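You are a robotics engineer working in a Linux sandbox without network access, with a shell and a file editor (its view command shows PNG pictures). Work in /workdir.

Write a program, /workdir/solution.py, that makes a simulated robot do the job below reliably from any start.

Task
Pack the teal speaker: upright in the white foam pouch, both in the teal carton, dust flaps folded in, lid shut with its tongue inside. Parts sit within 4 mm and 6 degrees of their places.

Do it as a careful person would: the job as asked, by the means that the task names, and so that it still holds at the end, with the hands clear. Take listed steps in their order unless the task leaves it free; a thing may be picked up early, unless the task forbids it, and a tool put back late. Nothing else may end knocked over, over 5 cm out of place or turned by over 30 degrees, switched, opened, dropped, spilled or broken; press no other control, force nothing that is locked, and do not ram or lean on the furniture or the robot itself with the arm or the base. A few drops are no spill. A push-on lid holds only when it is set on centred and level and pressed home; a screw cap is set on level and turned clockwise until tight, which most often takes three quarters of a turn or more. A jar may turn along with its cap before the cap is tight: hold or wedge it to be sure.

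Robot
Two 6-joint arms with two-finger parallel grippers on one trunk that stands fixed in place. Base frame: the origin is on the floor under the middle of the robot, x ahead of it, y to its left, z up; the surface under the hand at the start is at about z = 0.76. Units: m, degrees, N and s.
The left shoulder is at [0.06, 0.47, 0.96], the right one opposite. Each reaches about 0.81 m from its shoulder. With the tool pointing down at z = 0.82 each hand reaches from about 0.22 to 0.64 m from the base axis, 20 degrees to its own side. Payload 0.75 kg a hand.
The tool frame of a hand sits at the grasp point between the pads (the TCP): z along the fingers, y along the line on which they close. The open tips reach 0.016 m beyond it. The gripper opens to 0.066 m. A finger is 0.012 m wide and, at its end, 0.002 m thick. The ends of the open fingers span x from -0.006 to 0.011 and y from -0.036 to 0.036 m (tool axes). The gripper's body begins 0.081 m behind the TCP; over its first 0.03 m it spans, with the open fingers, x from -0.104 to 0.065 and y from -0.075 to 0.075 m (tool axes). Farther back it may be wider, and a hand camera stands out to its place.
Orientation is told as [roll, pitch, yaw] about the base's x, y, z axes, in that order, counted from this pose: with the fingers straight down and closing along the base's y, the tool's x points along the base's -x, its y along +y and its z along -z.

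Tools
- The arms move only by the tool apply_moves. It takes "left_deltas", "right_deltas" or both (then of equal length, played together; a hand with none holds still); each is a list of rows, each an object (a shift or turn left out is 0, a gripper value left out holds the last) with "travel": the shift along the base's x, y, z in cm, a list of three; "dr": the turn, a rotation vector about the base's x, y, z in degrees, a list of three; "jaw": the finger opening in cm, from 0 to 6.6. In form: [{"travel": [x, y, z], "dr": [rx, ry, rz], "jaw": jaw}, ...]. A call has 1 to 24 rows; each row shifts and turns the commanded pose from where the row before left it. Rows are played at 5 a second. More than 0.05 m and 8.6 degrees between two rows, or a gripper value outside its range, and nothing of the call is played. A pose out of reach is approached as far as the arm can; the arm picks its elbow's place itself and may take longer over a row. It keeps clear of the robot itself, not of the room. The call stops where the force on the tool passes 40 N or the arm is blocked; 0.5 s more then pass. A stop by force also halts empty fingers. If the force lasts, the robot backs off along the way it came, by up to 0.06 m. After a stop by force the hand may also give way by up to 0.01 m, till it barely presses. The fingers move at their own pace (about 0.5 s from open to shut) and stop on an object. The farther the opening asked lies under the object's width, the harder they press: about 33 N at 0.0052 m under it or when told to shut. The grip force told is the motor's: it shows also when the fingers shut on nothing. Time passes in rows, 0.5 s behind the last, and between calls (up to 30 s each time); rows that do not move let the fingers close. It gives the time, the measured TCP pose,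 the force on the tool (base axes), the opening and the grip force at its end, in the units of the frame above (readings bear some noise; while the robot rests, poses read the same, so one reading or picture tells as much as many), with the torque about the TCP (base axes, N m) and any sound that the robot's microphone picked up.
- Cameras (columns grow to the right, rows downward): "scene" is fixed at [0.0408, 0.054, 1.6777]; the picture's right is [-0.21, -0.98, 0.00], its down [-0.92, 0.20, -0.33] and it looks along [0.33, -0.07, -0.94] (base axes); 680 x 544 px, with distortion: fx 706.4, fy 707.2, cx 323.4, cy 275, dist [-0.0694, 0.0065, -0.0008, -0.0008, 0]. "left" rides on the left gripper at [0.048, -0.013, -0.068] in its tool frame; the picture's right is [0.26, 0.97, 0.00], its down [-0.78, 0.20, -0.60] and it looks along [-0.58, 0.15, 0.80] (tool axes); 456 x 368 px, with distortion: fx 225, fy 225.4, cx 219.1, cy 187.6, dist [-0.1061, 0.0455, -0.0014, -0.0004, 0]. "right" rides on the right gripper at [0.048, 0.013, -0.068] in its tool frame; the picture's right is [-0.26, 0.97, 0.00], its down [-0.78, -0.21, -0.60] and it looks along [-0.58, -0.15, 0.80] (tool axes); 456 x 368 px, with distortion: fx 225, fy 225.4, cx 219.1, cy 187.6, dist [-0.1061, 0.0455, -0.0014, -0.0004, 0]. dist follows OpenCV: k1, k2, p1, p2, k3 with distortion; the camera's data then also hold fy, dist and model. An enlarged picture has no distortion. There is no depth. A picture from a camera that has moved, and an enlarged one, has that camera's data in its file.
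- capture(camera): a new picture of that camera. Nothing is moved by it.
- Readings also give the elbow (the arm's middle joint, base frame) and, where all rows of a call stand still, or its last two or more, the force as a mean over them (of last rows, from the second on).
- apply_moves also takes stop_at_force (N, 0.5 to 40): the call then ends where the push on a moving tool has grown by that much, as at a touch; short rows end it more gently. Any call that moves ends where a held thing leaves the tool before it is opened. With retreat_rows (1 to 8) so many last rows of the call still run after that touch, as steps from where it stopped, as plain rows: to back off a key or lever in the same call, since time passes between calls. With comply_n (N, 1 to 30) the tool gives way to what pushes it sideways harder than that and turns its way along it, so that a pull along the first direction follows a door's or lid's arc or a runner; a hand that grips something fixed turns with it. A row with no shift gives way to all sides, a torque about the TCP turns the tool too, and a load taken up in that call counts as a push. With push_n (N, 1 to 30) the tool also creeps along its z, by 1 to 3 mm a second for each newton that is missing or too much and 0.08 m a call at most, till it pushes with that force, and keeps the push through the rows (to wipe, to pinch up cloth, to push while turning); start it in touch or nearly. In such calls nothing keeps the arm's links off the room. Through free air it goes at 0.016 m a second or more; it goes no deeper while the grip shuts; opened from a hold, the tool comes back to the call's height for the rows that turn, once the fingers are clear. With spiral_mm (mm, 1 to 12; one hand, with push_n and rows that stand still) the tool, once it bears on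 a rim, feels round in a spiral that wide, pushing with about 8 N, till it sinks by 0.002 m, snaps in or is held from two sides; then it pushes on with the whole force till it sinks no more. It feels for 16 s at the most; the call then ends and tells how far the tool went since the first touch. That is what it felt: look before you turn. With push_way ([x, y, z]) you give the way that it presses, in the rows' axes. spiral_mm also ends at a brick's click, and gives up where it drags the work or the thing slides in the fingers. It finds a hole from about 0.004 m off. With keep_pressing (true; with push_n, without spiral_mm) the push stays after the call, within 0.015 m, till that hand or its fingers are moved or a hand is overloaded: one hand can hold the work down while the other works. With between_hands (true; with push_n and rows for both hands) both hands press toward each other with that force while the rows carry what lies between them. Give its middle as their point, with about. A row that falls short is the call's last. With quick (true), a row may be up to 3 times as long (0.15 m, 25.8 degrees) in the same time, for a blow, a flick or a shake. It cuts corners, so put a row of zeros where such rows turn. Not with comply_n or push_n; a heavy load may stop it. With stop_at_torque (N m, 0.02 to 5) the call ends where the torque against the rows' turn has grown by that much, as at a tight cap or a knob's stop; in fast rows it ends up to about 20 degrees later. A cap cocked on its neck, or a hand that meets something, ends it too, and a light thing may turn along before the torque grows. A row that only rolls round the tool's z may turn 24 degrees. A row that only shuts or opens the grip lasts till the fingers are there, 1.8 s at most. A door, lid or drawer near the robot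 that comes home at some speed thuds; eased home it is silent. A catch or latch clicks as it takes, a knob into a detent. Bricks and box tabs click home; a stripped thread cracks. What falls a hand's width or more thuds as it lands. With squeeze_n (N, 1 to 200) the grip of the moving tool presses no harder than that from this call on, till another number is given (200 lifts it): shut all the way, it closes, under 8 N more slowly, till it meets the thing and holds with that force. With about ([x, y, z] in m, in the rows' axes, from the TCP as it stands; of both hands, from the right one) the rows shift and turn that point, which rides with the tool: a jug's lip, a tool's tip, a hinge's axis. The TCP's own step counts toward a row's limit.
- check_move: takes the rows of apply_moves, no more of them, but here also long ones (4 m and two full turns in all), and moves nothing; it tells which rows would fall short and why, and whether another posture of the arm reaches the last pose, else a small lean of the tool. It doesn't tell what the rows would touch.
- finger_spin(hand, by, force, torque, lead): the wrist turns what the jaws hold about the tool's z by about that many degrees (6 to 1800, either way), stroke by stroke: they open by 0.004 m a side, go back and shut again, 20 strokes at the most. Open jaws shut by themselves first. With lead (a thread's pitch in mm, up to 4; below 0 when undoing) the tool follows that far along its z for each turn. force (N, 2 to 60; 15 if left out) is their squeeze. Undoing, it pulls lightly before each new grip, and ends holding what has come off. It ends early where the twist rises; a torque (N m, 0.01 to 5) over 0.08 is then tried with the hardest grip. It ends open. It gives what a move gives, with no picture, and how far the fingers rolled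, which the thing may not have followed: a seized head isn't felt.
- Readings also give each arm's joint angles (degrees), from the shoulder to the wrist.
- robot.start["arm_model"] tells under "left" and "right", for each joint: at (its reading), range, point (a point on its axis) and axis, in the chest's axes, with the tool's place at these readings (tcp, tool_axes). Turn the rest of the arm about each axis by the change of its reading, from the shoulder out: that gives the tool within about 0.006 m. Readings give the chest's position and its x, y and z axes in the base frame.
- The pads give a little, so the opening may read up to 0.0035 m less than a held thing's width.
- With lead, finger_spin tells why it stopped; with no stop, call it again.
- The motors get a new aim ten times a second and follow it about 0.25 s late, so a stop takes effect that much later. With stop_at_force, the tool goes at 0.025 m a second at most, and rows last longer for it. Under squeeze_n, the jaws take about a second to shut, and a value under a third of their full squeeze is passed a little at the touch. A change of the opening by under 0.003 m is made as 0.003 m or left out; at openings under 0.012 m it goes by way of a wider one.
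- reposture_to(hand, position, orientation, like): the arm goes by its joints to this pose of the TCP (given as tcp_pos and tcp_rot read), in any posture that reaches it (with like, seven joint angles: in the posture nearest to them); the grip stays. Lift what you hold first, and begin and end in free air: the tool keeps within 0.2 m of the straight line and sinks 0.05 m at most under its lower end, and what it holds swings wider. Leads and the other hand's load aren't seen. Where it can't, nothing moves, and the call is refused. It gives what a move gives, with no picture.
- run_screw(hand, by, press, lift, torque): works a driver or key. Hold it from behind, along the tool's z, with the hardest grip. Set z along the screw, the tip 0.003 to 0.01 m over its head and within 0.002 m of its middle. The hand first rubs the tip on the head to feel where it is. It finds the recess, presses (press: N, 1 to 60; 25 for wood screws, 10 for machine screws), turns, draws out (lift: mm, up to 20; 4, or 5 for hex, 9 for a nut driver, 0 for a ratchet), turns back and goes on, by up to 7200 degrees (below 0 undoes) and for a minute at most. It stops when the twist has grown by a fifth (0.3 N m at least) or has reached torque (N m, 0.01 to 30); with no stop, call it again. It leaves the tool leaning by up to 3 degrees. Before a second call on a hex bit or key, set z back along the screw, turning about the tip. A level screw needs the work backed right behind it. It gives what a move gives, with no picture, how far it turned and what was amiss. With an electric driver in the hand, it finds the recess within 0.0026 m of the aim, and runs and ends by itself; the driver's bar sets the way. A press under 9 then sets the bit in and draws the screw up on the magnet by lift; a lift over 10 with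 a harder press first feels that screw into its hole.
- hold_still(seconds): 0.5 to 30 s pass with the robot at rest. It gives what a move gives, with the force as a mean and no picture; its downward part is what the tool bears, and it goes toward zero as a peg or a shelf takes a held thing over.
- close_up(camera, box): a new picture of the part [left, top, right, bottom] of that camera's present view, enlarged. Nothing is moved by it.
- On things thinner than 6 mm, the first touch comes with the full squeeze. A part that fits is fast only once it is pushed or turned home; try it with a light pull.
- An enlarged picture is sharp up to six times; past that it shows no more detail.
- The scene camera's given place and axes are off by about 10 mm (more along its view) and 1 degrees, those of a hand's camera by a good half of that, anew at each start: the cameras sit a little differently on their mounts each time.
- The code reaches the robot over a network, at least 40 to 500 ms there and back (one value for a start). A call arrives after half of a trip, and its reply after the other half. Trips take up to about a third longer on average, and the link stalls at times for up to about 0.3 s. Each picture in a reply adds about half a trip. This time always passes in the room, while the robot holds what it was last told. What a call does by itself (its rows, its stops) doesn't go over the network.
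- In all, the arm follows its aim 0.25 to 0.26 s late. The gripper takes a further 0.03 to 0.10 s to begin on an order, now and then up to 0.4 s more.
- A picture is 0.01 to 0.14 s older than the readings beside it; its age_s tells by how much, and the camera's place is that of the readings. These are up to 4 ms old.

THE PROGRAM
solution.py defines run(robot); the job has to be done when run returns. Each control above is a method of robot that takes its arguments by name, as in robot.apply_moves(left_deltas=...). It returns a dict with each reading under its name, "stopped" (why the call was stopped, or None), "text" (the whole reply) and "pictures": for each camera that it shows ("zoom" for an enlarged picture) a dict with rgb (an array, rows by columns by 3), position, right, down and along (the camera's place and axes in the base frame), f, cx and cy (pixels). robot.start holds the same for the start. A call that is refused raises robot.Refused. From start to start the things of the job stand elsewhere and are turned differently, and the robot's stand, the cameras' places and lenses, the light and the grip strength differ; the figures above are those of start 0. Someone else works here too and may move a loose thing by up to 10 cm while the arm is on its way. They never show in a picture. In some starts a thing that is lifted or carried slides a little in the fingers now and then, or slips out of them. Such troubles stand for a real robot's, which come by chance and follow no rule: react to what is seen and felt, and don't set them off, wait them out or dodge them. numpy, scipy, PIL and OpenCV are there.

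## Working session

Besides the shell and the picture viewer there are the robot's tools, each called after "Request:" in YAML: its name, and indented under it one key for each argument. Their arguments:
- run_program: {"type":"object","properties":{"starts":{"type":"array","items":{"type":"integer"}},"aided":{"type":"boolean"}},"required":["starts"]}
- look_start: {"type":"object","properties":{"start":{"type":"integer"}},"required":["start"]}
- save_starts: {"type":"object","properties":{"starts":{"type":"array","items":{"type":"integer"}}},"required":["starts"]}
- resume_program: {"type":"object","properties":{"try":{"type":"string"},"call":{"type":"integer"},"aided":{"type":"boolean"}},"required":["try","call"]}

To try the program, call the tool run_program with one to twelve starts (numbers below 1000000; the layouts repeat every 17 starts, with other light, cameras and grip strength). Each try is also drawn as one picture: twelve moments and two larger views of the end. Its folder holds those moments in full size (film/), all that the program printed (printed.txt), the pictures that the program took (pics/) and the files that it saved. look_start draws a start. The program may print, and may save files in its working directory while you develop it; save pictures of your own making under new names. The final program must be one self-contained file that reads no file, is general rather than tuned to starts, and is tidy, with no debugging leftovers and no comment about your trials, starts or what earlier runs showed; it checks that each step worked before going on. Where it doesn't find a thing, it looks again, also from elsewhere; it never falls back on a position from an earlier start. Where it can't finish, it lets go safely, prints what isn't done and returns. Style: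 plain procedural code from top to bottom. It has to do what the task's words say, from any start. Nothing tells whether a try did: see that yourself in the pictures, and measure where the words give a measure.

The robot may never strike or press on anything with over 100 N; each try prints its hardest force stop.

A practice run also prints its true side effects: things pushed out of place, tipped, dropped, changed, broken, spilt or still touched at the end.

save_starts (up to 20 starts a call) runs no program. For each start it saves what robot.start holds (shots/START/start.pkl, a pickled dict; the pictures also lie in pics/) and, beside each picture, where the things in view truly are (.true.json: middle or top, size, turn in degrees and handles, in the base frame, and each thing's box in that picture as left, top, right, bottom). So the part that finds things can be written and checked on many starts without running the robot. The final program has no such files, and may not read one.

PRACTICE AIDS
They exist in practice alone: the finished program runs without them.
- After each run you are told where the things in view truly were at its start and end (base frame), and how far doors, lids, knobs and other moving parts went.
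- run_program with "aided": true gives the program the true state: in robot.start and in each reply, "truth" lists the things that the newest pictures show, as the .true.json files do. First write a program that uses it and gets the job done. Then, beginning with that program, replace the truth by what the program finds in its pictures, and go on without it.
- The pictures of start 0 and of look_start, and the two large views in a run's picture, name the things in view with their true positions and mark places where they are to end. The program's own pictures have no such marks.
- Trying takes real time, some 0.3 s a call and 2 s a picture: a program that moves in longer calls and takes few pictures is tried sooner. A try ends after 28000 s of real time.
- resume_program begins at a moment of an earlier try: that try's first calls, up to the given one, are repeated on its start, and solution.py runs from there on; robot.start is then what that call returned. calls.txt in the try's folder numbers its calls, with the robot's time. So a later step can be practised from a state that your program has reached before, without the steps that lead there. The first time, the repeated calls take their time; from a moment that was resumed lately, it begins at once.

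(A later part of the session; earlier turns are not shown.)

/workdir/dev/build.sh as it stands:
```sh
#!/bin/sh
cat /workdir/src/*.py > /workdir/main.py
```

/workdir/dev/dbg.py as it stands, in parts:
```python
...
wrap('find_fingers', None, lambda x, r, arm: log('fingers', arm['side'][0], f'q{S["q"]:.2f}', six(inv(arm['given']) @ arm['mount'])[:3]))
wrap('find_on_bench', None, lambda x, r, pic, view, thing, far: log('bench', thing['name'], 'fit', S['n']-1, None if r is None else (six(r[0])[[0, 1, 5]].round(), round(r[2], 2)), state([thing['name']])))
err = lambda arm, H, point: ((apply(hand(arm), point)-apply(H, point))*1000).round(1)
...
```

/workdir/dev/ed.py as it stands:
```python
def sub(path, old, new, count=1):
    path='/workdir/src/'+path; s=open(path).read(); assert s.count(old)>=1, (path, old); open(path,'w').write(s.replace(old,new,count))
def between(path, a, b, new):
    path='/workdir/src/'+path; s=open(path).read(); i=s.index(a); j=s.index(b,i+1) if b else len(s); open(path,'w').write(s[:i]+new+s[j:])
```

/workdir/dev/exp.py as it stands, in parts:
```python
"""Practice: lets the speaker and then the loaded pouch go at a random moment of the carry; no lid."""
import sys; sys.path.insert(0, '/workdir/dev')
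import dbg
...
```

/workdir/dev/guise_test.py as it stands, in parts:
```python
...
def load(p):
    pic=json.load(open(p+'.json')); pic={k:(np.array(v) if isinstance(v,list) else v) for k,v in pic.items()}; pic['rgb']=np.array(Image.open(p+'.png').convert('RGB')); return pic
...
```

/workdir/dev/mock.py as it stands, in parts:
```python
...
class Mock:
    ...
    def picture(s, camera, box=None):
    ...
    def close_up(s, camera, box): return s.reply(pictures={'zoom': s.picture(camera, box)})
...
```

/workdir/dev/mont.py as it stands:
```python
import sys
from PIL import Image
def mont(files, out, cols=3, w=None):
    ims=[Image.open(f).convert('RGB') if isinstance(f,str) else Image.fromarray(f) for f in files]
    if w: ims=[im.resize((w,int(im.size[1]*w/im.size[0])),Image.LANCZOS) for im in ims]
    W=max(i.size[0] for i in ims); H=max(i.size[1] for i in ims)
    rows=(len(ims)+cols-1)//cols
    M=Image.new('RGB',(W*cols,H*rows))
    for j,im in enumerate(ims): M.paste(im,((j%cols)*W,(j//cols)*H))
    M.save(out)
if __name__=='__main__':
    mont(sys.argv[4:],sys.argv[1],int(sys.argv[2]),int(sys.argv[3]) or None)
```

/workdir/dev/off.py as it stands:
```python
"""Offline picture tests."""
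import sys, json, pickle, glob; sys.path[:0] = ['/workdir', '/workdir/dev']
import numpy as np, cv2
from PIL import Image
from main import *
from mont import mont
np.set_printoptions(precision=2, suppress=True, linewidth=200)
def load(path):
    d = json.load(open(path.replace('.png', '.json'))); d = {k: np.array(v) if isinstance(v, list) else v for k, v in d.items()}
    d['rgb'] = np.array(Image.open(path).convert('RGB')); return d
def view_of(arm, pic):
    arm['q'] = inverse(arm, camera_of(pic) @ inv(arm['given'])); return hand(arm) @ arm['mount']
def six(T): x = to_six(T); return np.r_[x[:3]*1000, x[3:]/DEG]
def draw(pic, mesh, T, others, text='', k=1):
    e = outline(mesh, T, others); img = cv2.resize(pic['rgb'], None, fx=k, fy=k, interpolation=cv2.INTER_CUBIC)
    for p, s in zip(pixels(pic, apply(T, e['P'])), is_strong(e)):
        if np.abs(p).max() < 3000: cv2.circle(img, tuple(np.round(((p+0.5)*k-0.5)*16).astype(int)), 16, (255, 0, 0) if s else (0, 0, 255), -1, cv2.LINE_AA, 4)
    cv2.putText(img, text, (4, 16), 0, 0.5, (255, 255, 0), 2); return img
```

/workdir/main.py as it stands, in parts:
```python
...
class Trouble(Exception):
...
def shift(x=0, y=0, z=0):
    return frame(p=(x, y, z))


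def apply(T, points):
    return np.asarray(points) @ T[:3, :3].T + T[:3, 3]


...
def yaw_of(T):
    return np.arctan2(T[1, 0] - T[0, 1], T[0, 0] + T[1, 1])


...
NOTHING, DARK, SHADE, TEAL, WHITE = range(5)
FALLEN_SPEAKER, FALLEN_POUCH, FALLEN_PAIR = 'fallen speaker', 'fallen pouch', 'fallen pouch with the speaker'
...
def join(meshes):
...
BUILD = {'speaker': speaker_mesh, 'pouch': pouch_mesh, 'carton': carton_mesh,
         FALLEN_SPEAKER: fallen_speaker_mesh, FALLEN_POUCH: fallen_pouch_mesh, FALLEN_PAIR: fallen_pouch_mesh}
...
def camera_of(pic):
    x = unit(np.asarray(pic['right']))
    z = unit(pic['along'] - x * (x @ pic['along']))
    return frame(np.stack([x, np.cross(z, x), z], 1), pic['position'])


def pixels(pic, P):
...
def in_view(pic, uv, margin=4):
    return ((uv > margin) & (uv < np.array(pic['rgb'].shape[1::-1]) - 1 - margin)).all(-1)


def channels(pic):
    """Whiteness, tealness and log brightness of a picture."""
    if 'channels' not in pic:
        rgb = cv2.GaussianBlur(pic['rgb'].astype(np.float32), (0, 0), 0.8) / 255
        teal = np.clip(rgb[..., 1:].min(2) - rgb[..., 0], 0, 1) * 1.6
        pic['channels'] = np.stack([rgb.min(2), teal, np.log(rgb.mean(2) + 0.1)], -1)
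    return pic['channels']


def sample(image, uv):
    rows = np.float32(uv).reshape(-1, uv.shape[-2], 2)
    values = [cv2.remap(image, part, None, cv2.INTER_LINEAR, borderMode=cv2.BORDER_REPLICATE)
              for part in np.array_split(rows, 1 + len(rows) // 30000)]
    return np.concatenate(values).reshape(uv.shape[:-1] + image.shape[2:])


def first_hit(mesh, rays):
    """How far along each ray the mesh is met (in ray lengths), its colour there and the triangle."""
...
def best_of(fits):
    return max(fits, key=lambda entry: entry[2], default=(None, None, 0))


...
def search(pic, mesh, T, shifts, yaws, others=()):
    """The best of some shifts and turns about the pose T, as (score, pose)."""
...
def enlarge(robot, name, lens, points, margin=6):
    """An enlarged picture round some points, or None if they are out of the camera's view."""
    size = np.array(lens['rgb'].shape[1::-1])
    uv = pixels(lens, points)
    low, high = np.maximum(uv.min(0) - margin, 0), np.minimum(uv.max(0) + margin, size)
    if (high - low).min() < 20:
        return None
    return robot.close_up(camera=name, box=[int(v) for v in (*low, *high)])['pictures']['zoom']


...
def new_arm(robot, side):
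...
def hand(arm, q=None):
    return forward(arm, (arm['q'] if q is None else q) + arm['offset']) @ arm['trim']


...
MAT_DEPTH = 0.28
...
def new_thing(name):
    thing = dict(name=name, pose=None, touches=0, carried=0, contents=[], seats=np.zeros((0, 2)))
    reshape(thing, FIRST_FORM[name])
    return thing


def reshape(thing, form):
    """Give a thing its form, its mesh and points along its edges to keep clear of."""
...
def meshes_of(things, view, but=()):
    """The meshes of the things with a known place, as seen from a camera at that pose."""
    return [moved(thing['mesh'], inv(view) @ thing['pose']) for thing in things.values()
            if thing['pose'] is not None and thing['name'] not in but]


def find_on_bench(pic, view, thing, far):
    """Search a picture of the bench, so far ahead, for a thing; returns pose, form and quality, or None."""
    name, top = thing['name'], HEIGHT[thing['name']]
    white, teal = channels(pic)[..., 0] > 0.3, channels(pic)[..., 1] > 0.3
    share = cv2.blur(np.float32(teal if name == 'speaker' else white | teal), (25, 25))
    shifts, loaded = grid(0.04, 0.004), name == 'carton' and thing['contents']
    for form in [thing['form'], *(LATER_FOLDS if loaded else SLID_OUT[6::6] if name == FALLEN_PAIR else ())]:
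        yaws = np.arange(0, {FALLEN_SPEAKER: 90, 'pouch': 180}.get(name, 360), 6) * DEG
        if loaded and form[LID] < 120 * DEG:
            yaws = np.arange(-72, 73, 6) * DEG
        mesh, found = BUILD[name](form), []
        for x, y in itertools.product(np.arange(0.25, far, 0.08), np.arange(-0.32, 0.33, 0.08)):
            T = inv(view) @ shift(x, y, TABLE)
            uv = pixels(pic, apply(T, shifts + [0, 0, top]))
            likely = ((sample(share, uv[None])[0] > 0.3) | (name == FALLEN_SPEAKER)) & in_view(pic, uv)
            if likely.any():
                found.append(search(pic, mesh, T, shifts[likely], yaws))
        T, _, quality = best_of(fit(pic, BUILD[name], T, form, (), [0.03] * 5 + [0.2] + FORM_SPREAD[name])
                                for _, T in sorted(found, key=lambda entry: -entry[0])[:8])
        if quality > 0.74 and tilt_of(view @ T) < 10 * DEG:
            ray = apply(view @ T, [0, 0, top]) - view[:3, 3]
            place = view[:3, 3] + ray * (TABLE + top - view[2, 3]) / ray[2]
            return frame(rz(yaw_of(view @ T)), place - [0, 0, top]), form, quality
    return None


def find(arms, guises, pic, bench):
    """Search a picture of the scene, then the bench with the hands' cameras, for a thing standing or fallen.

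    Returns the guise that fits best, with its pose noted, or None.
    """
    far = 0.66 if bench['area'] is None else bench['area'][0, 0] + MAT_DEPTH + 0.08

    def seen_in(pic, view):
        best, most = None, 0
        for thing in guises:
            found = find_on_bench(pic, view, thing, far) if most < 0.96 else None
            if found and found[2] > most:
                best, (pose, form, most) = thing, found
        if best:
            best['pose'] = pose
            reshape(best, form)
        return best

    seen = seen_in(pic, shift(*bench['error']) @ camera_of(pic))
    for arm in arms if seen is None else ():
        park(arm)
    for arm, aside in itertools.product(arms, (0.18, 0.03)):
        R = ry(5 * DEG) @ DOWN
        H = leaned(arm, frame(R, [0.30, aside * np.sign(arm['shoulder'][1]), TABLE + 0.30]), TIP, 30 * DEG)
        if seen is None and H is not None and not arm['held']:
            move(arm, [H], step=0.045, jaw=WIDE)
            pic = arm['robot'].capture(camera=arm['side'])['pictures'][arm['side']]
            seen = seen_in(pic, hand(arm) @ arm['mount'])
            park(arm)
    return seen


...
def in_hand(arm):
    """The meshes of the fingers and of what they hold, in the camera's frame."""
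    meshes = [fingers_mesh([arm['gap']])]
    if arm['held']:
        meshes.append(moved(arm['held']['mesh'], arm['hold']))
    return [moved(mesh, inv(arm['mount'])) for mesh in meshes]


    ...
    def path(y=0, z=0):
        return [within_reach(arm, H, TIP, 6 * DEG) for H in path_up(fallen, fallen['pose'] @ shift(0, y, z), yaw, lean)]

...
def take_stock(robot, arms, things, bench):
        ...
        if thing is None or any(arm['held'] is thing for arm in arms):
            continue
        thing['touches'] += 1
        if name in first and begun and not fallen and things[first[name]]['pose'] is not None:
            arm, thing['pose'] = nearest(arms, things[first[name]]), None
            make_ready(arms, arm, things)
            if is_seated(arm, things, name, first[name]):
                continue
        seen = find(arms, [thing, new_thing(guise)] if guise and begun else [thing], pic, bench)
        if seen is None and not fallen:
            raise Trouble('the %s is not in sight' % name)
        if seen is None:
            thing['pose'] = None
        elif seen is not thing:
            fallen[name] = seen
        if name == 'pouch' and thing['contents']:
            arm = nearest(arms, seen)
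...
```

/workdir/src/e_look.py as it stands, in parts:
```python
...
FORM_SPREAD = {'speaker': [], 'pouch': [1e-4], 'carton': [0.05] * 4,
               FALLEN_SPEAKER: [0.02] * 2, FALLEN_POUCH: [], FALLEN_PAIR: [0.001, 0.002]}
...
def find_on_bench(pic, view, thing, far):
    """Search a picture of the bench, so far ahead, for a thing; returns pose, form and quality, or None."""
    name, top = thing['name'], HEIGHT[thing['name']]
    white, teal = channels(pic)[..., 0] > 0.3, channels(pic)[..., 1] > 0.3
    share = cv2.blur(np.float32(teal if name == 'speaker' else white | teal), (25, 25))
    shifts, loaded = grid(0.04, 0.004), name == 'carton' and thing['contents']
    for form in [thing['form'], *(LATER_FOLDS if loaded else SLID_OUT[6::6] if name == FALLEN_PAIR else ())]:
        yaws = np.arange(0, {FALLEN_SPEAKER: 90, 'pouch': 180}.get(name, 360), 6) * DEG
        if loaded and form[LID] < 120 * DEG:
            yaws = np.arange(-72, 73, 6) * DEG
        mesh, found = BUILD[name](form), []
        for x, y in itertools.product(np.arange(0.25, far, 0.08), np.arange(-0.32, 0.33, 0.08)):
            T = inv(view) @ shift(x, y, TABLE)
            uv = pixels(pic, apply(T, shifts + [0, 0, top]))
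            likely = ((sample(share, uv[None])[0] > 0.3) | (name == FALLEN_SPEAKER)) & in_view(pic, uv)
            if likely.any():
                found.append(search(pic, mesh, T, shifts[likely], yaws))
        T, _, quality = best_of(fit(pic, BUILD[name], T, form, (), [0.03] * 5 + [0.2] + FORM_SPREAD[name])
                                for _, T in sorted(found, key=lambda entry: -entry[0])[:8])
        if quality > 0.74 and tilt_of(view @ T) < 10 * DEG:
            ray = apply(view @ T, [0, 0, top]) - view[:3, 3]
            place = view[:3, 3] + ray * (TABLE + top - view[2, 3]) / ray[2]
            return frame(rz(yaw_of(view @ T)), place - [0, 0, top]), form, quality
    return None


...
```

```bash
cd /workdir; cp main.py dev/main_082.py; cat dev/ed.py; python3 - <<'EOF'
import sys; sys.path.insert(0,'/workdir/dev')
from ed import *
sub('src/c_vision.py', '''    """Whiteness, tealness and log brightness of a picture."""
    if 'channels' not in pic:
        rgb = cv2.GaussianBlur(pic['rgb'].astype(np.float32), (0, 0), 0.8) / 255
''', '''    """Whiteness, tealness and log brightness of a picture, scaled by the white in the camera's whole view."""
    if 'channels' not in pic:
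        white = max(float(np.percentile(pic.get('whole', pic)['rgb'].min(2), 99.5)), 140)
        rgb = cv2.GaussianBlur(pic['rgb'].astype(np.float32), (0, 0), 0.8) / white
''')
sub('src/c_vision.py', '''    return robot.close_up(camera=name, box=[int(v) for v in (*low, *high)])['pictures']['zoom']
''', '''    return dict(robot.close_up(camera=name, box=[int(v) for v in (*low, *high)])['pictures']['zoom'], whole=lens)
''')
sub('src/e_look.py', 'def find_on_bench(pic, view, thing, far):', 'def find_on_bench(pic, view, others, thing, far):')
sub('src/e_look.py', 'found.append(search(pic, mesh, T, shifts[likely], yaws))', 'found.append(search(pic, mesh, T, shifts[likely], yaws, others))')
sub('src/e_look.py', 'best_of(fit(pic, BUILD[name], T, form, (), [0.03] * 5', 'best_of(fit(pic, BUILD[name], T, form, others, [0.03] * 5')
sub('src/e_look.py', '    def seen_in(pic, view):', '    def seen_in(pic, view, others=()):')
sub('src/e_look.py', 'found = find_on_bench(pic, view, thing, far) if', 'found = find_on_bench(pic, view, others, thing, far) if')
sub('src/e_look.py', "seen = seen_in(pic, hand(arm) @ arm['mount'])", "seen = seen_in(pic, hand(arm) @ arm['mount'], in_hand(arm))")
sub('dev/dbg.py', "lambda x, r, pic, view, thing, far:", "lambda x, r, pic, view, others, thing, far:")
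EOF
sh dev/build.sh
cat > dev/find_test.py <<'EOF'
import sys, json, pickle, time, os, importlib; sys.path[:0] = ['/workdir', '/workdir/dev']
import numpy as np
from numpy.linalg import norm
m = importlib.import_module(sys.argv[1])
N = {'teal carton': 'carton', 'white foam pouch': 'pouch', 'teal speaker': 'speaker'}
_fit = m.fit; Q = []
def fit(*a, **k):
    r = _fit(*a, **k); Q.append(r); return r
m.fit = fit
for s in map(int, sys.argv[2:] or sorted(os.listdir('/workdir/shots'), key=int)):
    pic = pickle.load(open(f'/workdir/shots/{s}/start.pkl', 'rb'))['pictures']['scene']; t0 = time.time()
    for t in json.load(open(f'/workdir/shots/{s}/pics/000_scene.true.json'))['things']:
        if t['name'] in N:
            Q.clear(); extra = [()] if m.find_on_bench.__code__.co_argcount == 5 else []
            P = m.find_on_bench(pic, m.camera_of(pic), *extra, m.new_thing(N[t['name']]), 0.66)
            near = [norm((m.camera_of(pic) @ T)[:2, 3]-t['centre'][:2]) < 0.06 for T, f, q in Q]
            ok = -1 if P is None else int(norm(P[0][:2, 3]-t['centre'][:2]) < 0.06)
            print(s, N[t['name']], ok, f"{max([r[2] for r, k in zip(Q, near) if k], default=0):.2f} {max([r[2] for r, k in zip(Q, near) if not k], default=0):.2f}", 999 if P is None else round((m.yaw_of(P[0])/m.DEG-t['yaw']+180) % 360-180), f'{time.time()-t0:.1f}', flush=True)
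EOF
export OMP_NUM_THREADS=1 OPENBLAS_NUM_THREADS=1
(timeout 570 python3 dev/find_test.py main 93 228 208 $(seq 200 207) $(seq 209 227) $(seq 229 278) > /tmp/new.txt 2>&1 &) ; timeout 570 python3 dev/find_test.py main_082 93 228 208 $(seq 200 207) $(seq 209 227) $(seq 229 278) > /tmp/old.txt 2>&1; wc -l /tmp/new.txt /tmp/old.txt; head -9 /tmp/old.txt; head -9 /tmp/new.txt
```

```text
def sub(path, old, new, count=1):
    path='/workdir/src/'+path; s=open(path).read(); assert s.count(old)>=1, (path, old); open(path,'w').write(s.replace(old,new,count))
def between(path, a, b, new):
    path='/workdir/src/'+path; s=open(path).read(); i=s.index(a); j=s.index(b,i+1) if b else len(s); open(path,'w').write(s[:i]+new+s[j:])
 105 /tmp/new.txt
 104 /tmp/old.txt
 209 total
93 carton -1 0.23 0.42 999 9.5
93 pouch 1 1.00 0.68 -180 11.6
93 speaker 1 0.93 0.00 0 11.9
228 carton 1 0.84 0.26 1 5.4
228 pouch 0 0.37 0.80 79 6.6
228 speaker 1 0.76 0.00 2 6.9
208 carton 1 0.93 0.36 0 9.9
208 pouch 1 1.00 0.81 -1 12.1
208 speaker 1 1.00 0.00 -1 12.7
93 carton -1 0.23 0.42 999 10.4
93 pouch 1 1.00 0.68 -180 13.0
93 speaker 1 0.93 0.00 0 13.3
228 carton 1 0.84 0.26 1 5.2
228 pouch 0 0.37 0.80 79 6.5
228 speaker 1 0.76 0.00 2 6.8
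208 carton 1 0.93 0.36 0 9.5
208 pouch 1 1.00 0.81 -1 11.7
208 speaker 1 1.00 0.00 -1 12.2Traceback (most recent call last):
  File "<stdin>", line 3, in <module>
  File "/workdir/dev/ed.py", line 2, in sub
    path='/workdir/src/'+path; s=open(path).read(); assert s.count(old)>=1, (path, old); open(path,'w').write(s.replace(old,new,count))
                                 ~~~~^^^^^^
FileNotFoundError: [Errno 2] No such file or directory: '/workdir/src/src/c_vision.py'
```

```bash
cd /workdir; python3 - <<'EOF'
import sys; sys.path.insert(0,'/workdir/dev')
from ed import *
sub('c_vision.py', '''    """Whiteness, tealness and log brightness of a picture."""
    if 'channels' not in pic:
        rgb = cv2.GaussianBlur(pic['rgb'].astype(np.float32), (0, 0), 0.8) / 255
''', '''    """Whiteness, tealness and log brightness of a picture, scaled by the white in the camera's whole view."""
    if 'channels' not in pic:
        white = max(float(np.percentile(pic.get('whole', pic)['rgb'].min(2), 99.5)), 140)
        rgb = cv2.GaussianBlur(pic['rgb'].astype(np.float32), (0, 0), 0.8) / white
''')
sub('c_vision.py', '''    return robot.close_up(camera=name, box=[int(v) for v in (*low, *high)])['pictures']['zoom']
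''', '''    return dict(robot.close_up(camera=name, box=[int(v) for v in (*low, *high)])['pictures']['zoom'], whole=lens)
''')
sub('e_look.py', 'def find_on_bench(pic, view, thing, far):', 'def find_on_bench(pic, view, others, thing, far):')
sub('e_look.py', 'found.append(search(pic, mesh, T, shifts[likely], yaws))', 'found.append(search(pic, mesh, T, shifts[likely], yaws, others))')
sub('e_look.py', 'best_of(fit(pic, BUILD[name], T, form, (), [0.03] * 5', 'best_of(fit(pic, BUILD[name], T, form, others, [0.03] * 5')
sub('e_look.py', '    def seen_in(pic, view):', '    def seen_in(pic, view, others=()):')
sub('e_look.py', 'found = find_on_bench(pic, view, thing, far) if', 'found = find_on_bench(pic, view, others, thing, far) if')
sub('e_look.py', "seen = seen_in(pic, hand(arm) @ arm['mount'])", "seen = seen_in(pic, hand(arm) @ arm['mount'], in_hand(arm))")
sub('../dev/dbg.py', "lambda x, r, pic, view, thing, far:", "lambda x, r, pic, view, others, thing, far:")
EOF
sh dev/build.sh
export OMP_NUM_THREADS=1 OPENBLAS_NUM_THREADS=1
awk '$3!=1 || $4<0.8 || $5>0.74' /tmp/old.txt
python3 dev/find_test.py main 93 228 208
python3 dev/mont.py /tmp/m.png 2 680 shots/228/pics/000_scene.png shots/208/pics/000_scene.png
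```

```text
93 carton -1 0.23 0.42 999 9.5
228 pouch 0 0.37 0.80 79 6.6
228 speaker 1 0.76 0.00 2 6.9
208 pouch 1 1.00 0.81 -1 12.1
201 speaker -1 0.53 0.00 999 19.0
202 pouch 1 0.76 0.75 1 18.8
203 pouch -1 0.71 0.59 999 22.4
204 carton 1 0.79 0.49 1 12.2
204 speaker 1 0.75 0.00 1 15.2
207 pouch -1 0.71 0.50 999 15.2
212 pouch 1 0.91 0.75 -180 18.2
214 speaker -1 0.41 0.00 999 14.6
215 pouch 1 0.76 0.53 0 14.0
215 speaker 1 0.76 0.00 -1 14.5
218 carton -1 0.52 0.45 999 10.7
218 pouch -1 0.51 0.52 999 13.2
219 pouch 1 1.00 0.76 2 10.8
220 speaker -1 0.49 0.00 999 16.2
221 speaker -1 0.39 0.00 999 17.2
222 pouch 1 1.00 0.80 1 13.9
229 speaker -1 0.55 0.00 999 13.9
230 pouch 1 0.75 0.66 -2 12.9
93 carton 1 0.99 0.51 0 11.7
93 pouch 1 1.00 0.68 -180 14.3
93 speaker 1 0.93 0.14 0 14.7
228 carton 1 0.84 0.48 1 8.1
228 pouch 1 1.00 0.80 1 10.1
228 speaker 1 0.79 0.00 2 10.4
208 carton 1 0.93 0.38 0 11.6
208 pouch 1 1.00 0.82 -1 14.1
208 speaker 1 1.00 0.00 -1 14.6
```

View /tmp/m.png

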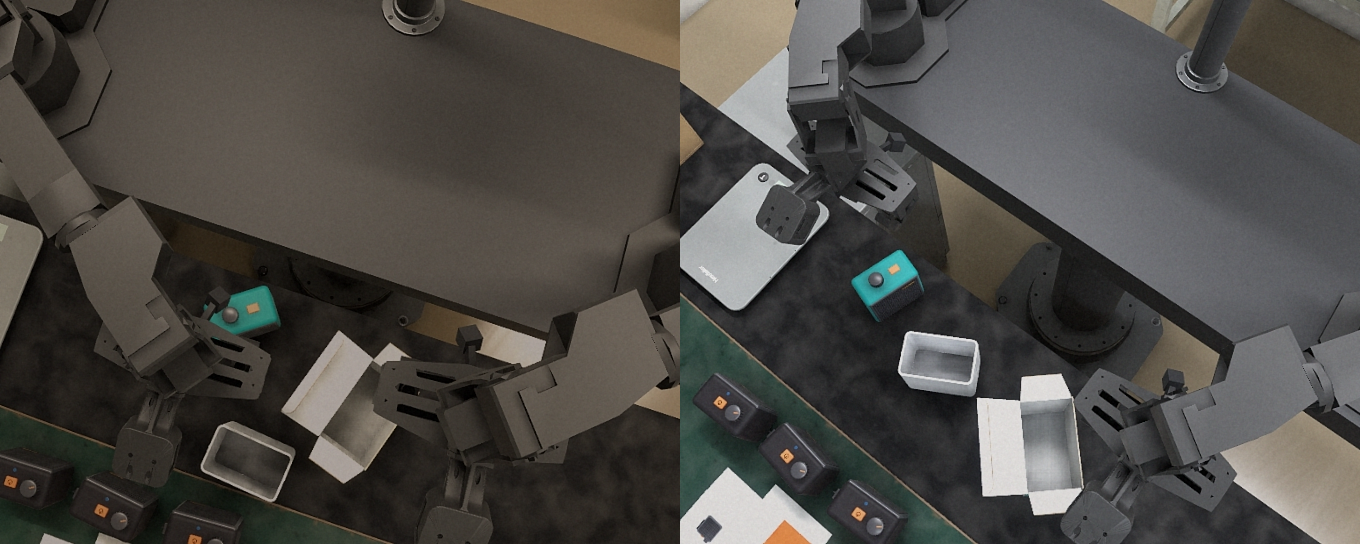

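```bash
cd /workdir; python3 - <<'EOF'
import sys; sys.path.insert(0,'/workdir/dev')
from ed import *
between('e_look.py', 'def find(arms, guises, pic, bench):', '    seen = seen_in(pic, shift(', '''def find(arms, things, guises, pic, bench):
    """Search a picture of the scene, then the bench with the hands' cameras, for a thing standing or fallen.

    The carton, which is found first, hides what lies behind it. Returns the guise that fits best, with
    its pose noted, or None.
    """
    far = 0.66 if bench['area'] is None else bench['area'][0, 0] + MAT_DEPTH + 0.08

    def seen_in(pic, view, fingers=()):
        best, most = None, 0
        for thing in guises:
            others = [*fingers, *meshes_of(things, view, but=['speaker', 'pouch', thing['name']])]
            found = find_on_bench(pic, view, others, thing, far) if most < 0.96 else None
            if found and found[2] > most:
                best, (pose, form, most) = thing, found
        if best:
            best['pose'] = pose
            reshape(best, form)
        return best

''')
sub('z_run.py', "seen = find(arms, [thing,", "seen = find(arms, things, [thing,")
EOF
sh dev/build.sh
cat > dev/find_test.py <<'EOF'
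import sys, json, pickle, time, os; sys.path[:0] = ['/workdir', '/workdir/dev']
import numpy as np
from numpy.linalg import norm
import main as m
N = {'teal carton': 'carton', 'white foam pouch': 'pouch', 'teal speaker': 'speaker'}
_fit = m.fit; Q = []
def fit(*a, **k):
    r = _fit(*a, **k); Q.append(r); return r
m.fit = fit
for s in map(int, sys.argv[1:]):
    pic = pickle.load(open(f'/workdir/shots/{s}/start.pkl', 'rb'))['pictures']['scene']; t0 = time.time()
    things = {n: m.new_thing(n) for n in N.values()}
    truth = {N[t['name']]: t for t in json.load(open(f'/workdir/shots/{s}/pics/000_scene.true.json'))['things'] if t['name'] in N}
    for name in things:
        if name not in truth: continue
        Q.clear(); t = truth[name]
        P = m.find([], things, [things[name]], pic, dict(area=None, error=np.zeros(2))); P = P and P['pose']
        near = [norm((m.camera_of(pic) @ T)[:2, 3]-t['centre'][:2]) < 0.06 for T, f, q in Q]
        ok = -1 if P is None else int(norm(P[:2, 3]-t['centre'][:2]) < 0.06)
        print(s, name, ok, f"{max([r[2] for r, k in zip(Q, near) if k], default=0):.2f} {max([r[2] for r, k in zip(Q, near) if not k], default=0):.2f}", 999 if P is None else round((m.yaw_of(P)/m.DEG-t['yaw']+180) % 360-180), f'{time.time()-t0:.1f}', flush=True)
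EOF
export OMP_NUM_THREADS=1 OPENBLAS_NUM_THREADS=1
(timeout 560 python3 dev/find_test.py 93 228 208 $(seq 200 207) $(seq 209 215) > /tmp/new1.txt 2>&1 &) ; timeout 560 python3 dev/find_test.py $(seq 216 227) $(seq 229 233) > /tmp/new2.txt 2>&1; sleep 20; cat /tmp/new1.txt /tmp/new2.txt > /tmp/new.txt; wc -l /tmp/new.txt; awk '$3!=1 || $4<0.8 || $5>0.7' /tmp/new.txt
```

```text
105 /tmp/new.txt
228 pouch 1 1.00 1.00 1 11.5
228 speaker 1 0.79 0.00 2 11.9
208 pouch 0 1.00 1.00 -79 15.3
201 pouch 0 0.82 0.98 177 18.4
201 speaker -1 0.52 0.00 999 19.0
202 pouch 1 0.76 0.75 1 18.6
203 pouch -1 0.71 0.65 999 19.1
204 pouch 1 1.00 1.00 -179 13.3
204 speaker 1 0.75 0.00 1 13.9
205 pouch 0 1.00 1.00 -54 14.8
207 pouch -1 0.72 0.50 999 18.7
212 pouch 1 0.91 0.74 -180 16.7
213 pouch 0 0.89 0.98 38 14.3
214 pouch 0 1.00 1.00 -95 12.7
214 speaker -1 0.41 0.00 999 13.2
215 pouch 0 0.76 1.00 0 12.7
215 speaker 1 0.76 0.00 -1 13.2
216 carton 1 0.96 0.71 0 10.0
217 pouch 1 1.00 0.90 0 19.2
218 carton -1 0.53 0.45 999 14.1
218 pouch -1 0.52 0.52 999 17.0
219 pouch 1 1.00 1.00 2 14.5
220 speaker -1 0.49 0.00 999 20.2
221 speaker -1 0.39 0.00 999 19.5
222 pouch 0 1.00 1.00 -144 16.6
224 pouch 1 1.00 0.76 -1 15.1
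225 pouch 1 1.00 0.94 0 19.1
229 pouch 1 0.99 0.73 -179 14.2
229 speaker -1 0.55 0.00 999 14.5
230 pouch 0 0.75 0.82 -1 14.4
231 pouch 1 1.00 0.71 180 15.7
232 pouch 1 1.00 0.73 1 10.1
```

```bash
cd /workdir; python3 - <<'EOF'
import sys; sys.path.insert(0,'/workdir/dev')
from ed import *
sub('e_look.py', '''        T, _, quality = best_of(fit(pic, BUILD[name], T, form, others, [0.03] * 5 + [0.2] + FORM_SPREAD[name])
                                for _, T in sorted(found, key=lambda entry: -entry[0])[:8])
''', '''        fits = [fit(pic, BUILD[name], T, form, others, [0.03] * 5 + [0.2] + FORM_SPREAD[name])
                for _, T in sorted(found, key=lambda entry: -entry[0])[:8]]
        T, _, quality = best_of(entry for entry in fits if is_free(apply(entry[0], [[0, 0, top]]))[0])
''')
sub('e_look.py', '''    for form in [thing['form'], *(LATER''', '''
    def is_free(points):
        return first_hit(join(others), points)[1] == NOTHING if others else np.full(len(points), True)

    for form in [thing['form'], *(LATER''')
sub('e_look.py', '''            uv = pixels(pic, apply(T, shifts + [0, 0, top]))
            likely = ((sample(share, uv[None])[0] > 0.3) | (name == FALLEN_SPEAKER)) & in_view(pic, uv)
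''', '''            tops = apply(T, shifts + [0, 0, top])
            uv = pixels(pic, tops)
            likely = ((sample(share, uv[None])[0] > 0.3) | (name == FALLEN_SPEAKER)) & in_view(pic, uv) & is_free(tops)
''')
EOF
sh dev/build.sh
export OMP_NUM_THREADS=1 OPENBLAS_NUM_THREADS=1
(timeout 560 python3 dev/find_test.py 93 228 208 $(seq 200 207) $(seq 209 215) > /tmp/new1.txt 2>&1 &) ; timeout 560 python3 dev/find_test.py $(seq 216 227) $(seq 229 233) > /tmp/new2.txt 2>&1; sleep 20; cat /tmp/new1.txt /tmp/new2.txt > /tmp/new.txt; wc -l /tmp/new.txt; awk '$3!=1 || $4<0.8 || $5>0.66' /tmp/new.txt
```

```text
105 /tmp/new.txt
228 speaker 1 0.79 0.00 2 10.4
201 speaker -1 0.52 0.00 999 15.9
202 pouch 1 0.76 0.75 1 15.4
203 pouch -1 0.71 0.65 999 16.8
204 speaker 1 0.75 0.00 1 13.1
207 pouch -1 0.72 0.50 999 16.8
212 pouch 1 0.91 0.72 -180 16.0
214 speaker -1 0.41 0.00 999 13.3
215 pouch 1 0.76 0.36 0 12.9
215 speaker 1 0.76 0.00 -1 13.5
216 carton 1 0.96 0.71 0 9.3
218 carton -1 0.53 0.45 999 10.9
218 pouch -1 0.52 0.52 999 13.4
219 pouch 1 1.00 0.76 2 9.9
220 speaker -1 0.49 0.00 999 15.7
221 pouch 1 1.00 0.67 0 15.2
221 speaker -1 0.39 0.00 999 15.7
229 speaker -1 0.55 0.00 999 13.7
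230 pouch 1 0.75 0.68 -2 14.7
233 pouch 1 1.00 0.70 -179 22.9
```

```bash
cd /workdir; python3 dev/mont.py /tmp/m.png 4 380 $(for s in 201 203 207 214 218 220 221 229; do echo shots/$s/pics/000_scene.png; done); timeout 500 python3 dev/mock.py 3 2>&1 | tail -5
```

```text
The pouch was last seen 0.7 mm from its place.
The speaker was last seen 0.4 mm from its place.
The speaker is packed and the carton is shut.
3 t=290 calls=166 ['speaker falls 23 into pouch', 'pouch falls -2 into None', 'pouch falls 52 into carton'] spe [-0.0, 0.4, 4.0, -0.2] pou [-0.1, -0.6, 4.0, -0.1] folds [ 0.  0.  0. 88.]
```

View /tmp/m.png

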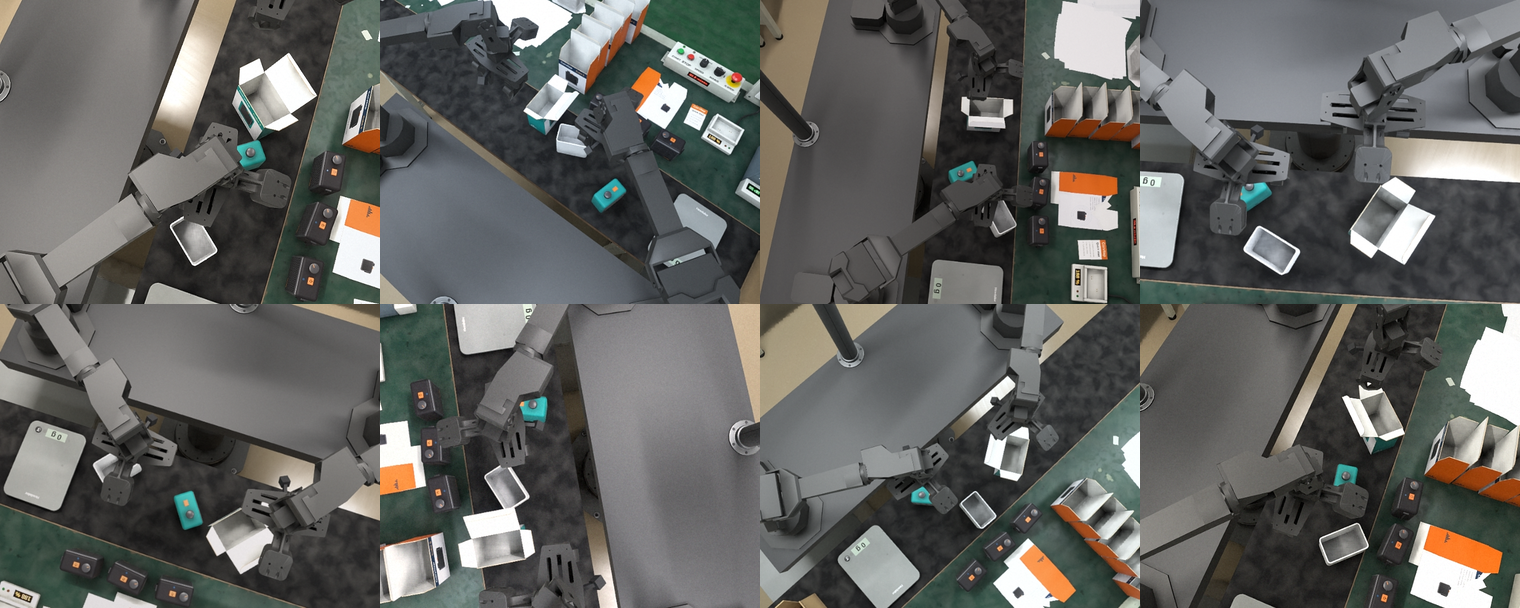

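```bash
cd /workdir; export OMP_NUM_THREADS=1; python3 - <<'EOF'
import sys; sys.path[:0]=['/workdir','/workdir/dev']
from off import *
import main as m, time, types
st=pickle.load(open('shots/93/start.pkl','rb')); robot=types.SimpleNamespace(start=st)
arms={s:new_arm(robot,s) for s in ('left','right')}
TRUE={'carton':(420,173,-47),'pouch':(443,-155,-137),'speaker':(395,-16,-81)}
for f in ('009_left','013_left','017_right','021_right'):
    pic=load(f'runs/082_start93/pics/{f}.png'); arm=arms[f.split('_')[1]]; view=view_of(arm,pic)
    for name in TRUE:
        out=[]
        for others in ([], in_hand(arm)):
            t0=time.time(); r=find_on_bench(pic,view,others,new_thing(name),0.66)
            out.append((None if r is None else (six(r[0])[[0,1,5]].round().tolist(), round(float(r[2]),2)), round(time.time()-t0)))
        print(f,name,TRUE[name],*out)
EOF
```

```text
009_left carton (420, 173, -47) (None, 9) (([420.0, 172.0, -48.0], 0.87), 8)
009_left pouch (443, -155, -137) (None, 2) (None, 2)
009_left speaker (395, -16, -81) (([392.0, -20.0, -82.0], 1.0), 1) (([392.0, -20.0, -81.0], 1.0), 1)
013_left carton (420, 173, -47) (([421.0, 171.0, -48.0], 0.79), 11) (([420.0, 171.0, -48.0], 0.94), 9)
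013_left pouch (443, -155, -137) (None, 2) (None, 2)
013_left speaker (395, -16, -81) (None, 0) (([393.0, -18.0, -82.0], 0.78), 0)
017_right carton (420, 173, -47) (None, 9) (None, 9)
017_right pouch (443, -155, -137) (([462.0, -159.0, 38.0], 1.0), 2) (([462.0, -159.0, 38.0], 1.0), 2)
017_right speaker (395, -16, -81) (None, 0) (None, 0)
021_right carton (420, 173, -47) (None, 12) (None, 9)
021_right pouch (443, -155, -137) (([439.0, -163.0, 36.0], 1.0), 2) (([439.0, -163.0, 36.0], 1.0), 2)
021_right speaker (395, -16, -81) (([405.0, -12.0, -87.0], 0.83), 1) (([405.0, -12.0, -87.0], 0.83), 1)
```

```bash
cd /workdir; sh dev/build.sh; awk 'length>120{print FILENAME": "FNR": "length}' main.py; python3 - <<'EOF'
import ast, re, collections
src=open('/workdir/main.py').read(); tree=ast.parse(src)
loads=collections.Counter(n.id for n in ast.walk(tree) if isinstance(n,ast.Name) and isinstance(n.ctx,ast.Load))
for n in tree.body:
    names=[n.name] if isinstance(n,(ast.FunctionDef,ast.ClassDef)) else [x.id for t in getattr(n,'targets',[]) for x in ast.walk(t) if isinstance(x,ast.Name)]
    for x in names:
        if not loads[x] and x!='run': print('unused',x)
for f in ast.walk(tree):
    if isinstance(f,ast.FunctionDef):
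        used={n.id for n in ast.walk(f) if isinstance(n,ast.Name) and isinstance(n.ctx,ast.Load)}
        st={n.id for n in ast.walk(f) if isinstance(n,ast.Name) and isinstance(n.ctx,ast.Store)}|{a.arg for a in f.args.args}
        if st-used-{'_'}: print(f.name, st-used-{'_'})
print(re.findall(r'(?i)truth|open\(|pickle|debug|trial run|start \d', src))
EOF
sed -n '/^def find_on_bench/,/^def work_area/p' main.py; cp main.py solution.py; cp main.py dev/main_083.py; rm -rf dev/src_083; cp -r src dev/src_083
```

```text
speaker_mesh {'form'}
[]
def find_on_bench(pic, view, others, thing, far):
    """Search a picture of the bench, so far ahead, for a thing; returns pose, form and quality, or None."""
    name, top = thing['name'], HEIGHT[thing['name']]
    white, teal = channels(pic)[..., 0] > 0.3, channels(pic)[..., 1] > 0.3
    share = cv2.blur(np.float32(teal if name == 'speaker' else white | teal), (25, 25))
    shifts, loaded = grid(0.04, 0.004), name == 'carton' and thing['contents']

    def is_free(points):
        return first_hit(join(others), points)[1] == NOTHING if others else np.full(len(points), True)

    for form in [thing['form'], *(LATER_FOLDS if loaded else SLID_OUT[6::6] if name == FALLEN_PAIR else ())]:
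        yaws = np.arange(0, {FALLEN_SPEAKER: 90, 'pouch': 180}.get(name, 360), 6) * DEG
        if loaded and form[LID] < 120 * DEG:
            yaws = np.arange(-72, 73, 6) * DEG
        mesh, found = BUILD[name](form), []
        for x, y in itertools.product(np.arange(0.25, far, 0.08), np.arange(-0.32, 0.33, 0.08)):
            T = inv(view) @ shift(x, y, TABLE)
            tops = apply(T, shifts + [0, 0, top])
            uv = pixels(pic, tops)
            likely = ((sample(share, uv[None])[0] > 0.3) | (name == FALLEN_SPEAKER)) & in_view(pic, uv) & is_free(tops)
            if likely.any():
                found.append(search(pic, mesh, T, shifts[likely], yaws, others))
        fits = [fit(pic, BUILD[name], T, form, others, [0.03] * 5 + [0.2] + FORM_SPREAD[name])
                for _, T in sorted(found, key=lambda entry: -entry[0])[:8]]
        T, _, quality = best_of(entry for entry in fits if is_free(apply(entry[0], [[0, 0, top]]))[0])
        if quality > 0.74 and tilt_of(view @ T) < 10 * DEG:
            ray = apply(view @ T, [0, 0, top]) - view[:3, 3]
            place = view[:3, 3] + ray * (TABLE + top - view[2, 3]) / ray[2]
            return frame(rz(yaw_of(view @ T)), place - [0, 0, top]), form, quality
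    return None


def find(arms, things, guises, pic, bench):
    """Search a picture of the scene, then the bench with the hands' cameras, for a thing standing or fallen.

    The carton, which is found first, hides what lies behind it. Returns the guise that fits best, with
    its pose noted, or None.
    """
    far = 0.66 if bench['area'] is None else bench['area'][0, 0] + MAT_DEPTH + 0.08

    def seen_in(pic, view, fingers=()):
        best, most = None, 0
        for thing in guises:
            others = [*fingers, *meshes_of(things, view, but=['speaker', 'pouch', thing['name']])]
            found = find_on_bench(pic, view, others, thing, far) if most < 0.96 else None
            if found and found[2] > most:
                best, (pose, form, most) = thing, found
        if best:
            best['pose'] = pose
            reshape(best, form)
        return best

    seen = seen_in(pic, shift(*bench['error']) @ camera_of(pic))
    for arm in arms if seen is None else ():
        park(arm)
    for arm, aside in itertools.product(arms, (0.18, 0.03)):
        R = ry(5 * DEG) @ DOWN
        H = leaned(arm, frame(R, [0.30, aside * np.sign(arm['shoulder'][1]), TABLE + 0.30]), TIP, 30 * DEG)
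        if seen is None and H is not None and not arm['held']:
            move(arm, [H], step=0.045, jaw=WIDE)
            pic = arm['robot'].capture(camera=arm['side'])['pictures'][arm['side']]
            seen = seen_in(pic, hand(arm) @ arm['mount'], in_hand(arm))
            park(arm)
    return seen


def work_area(pic, things):
```

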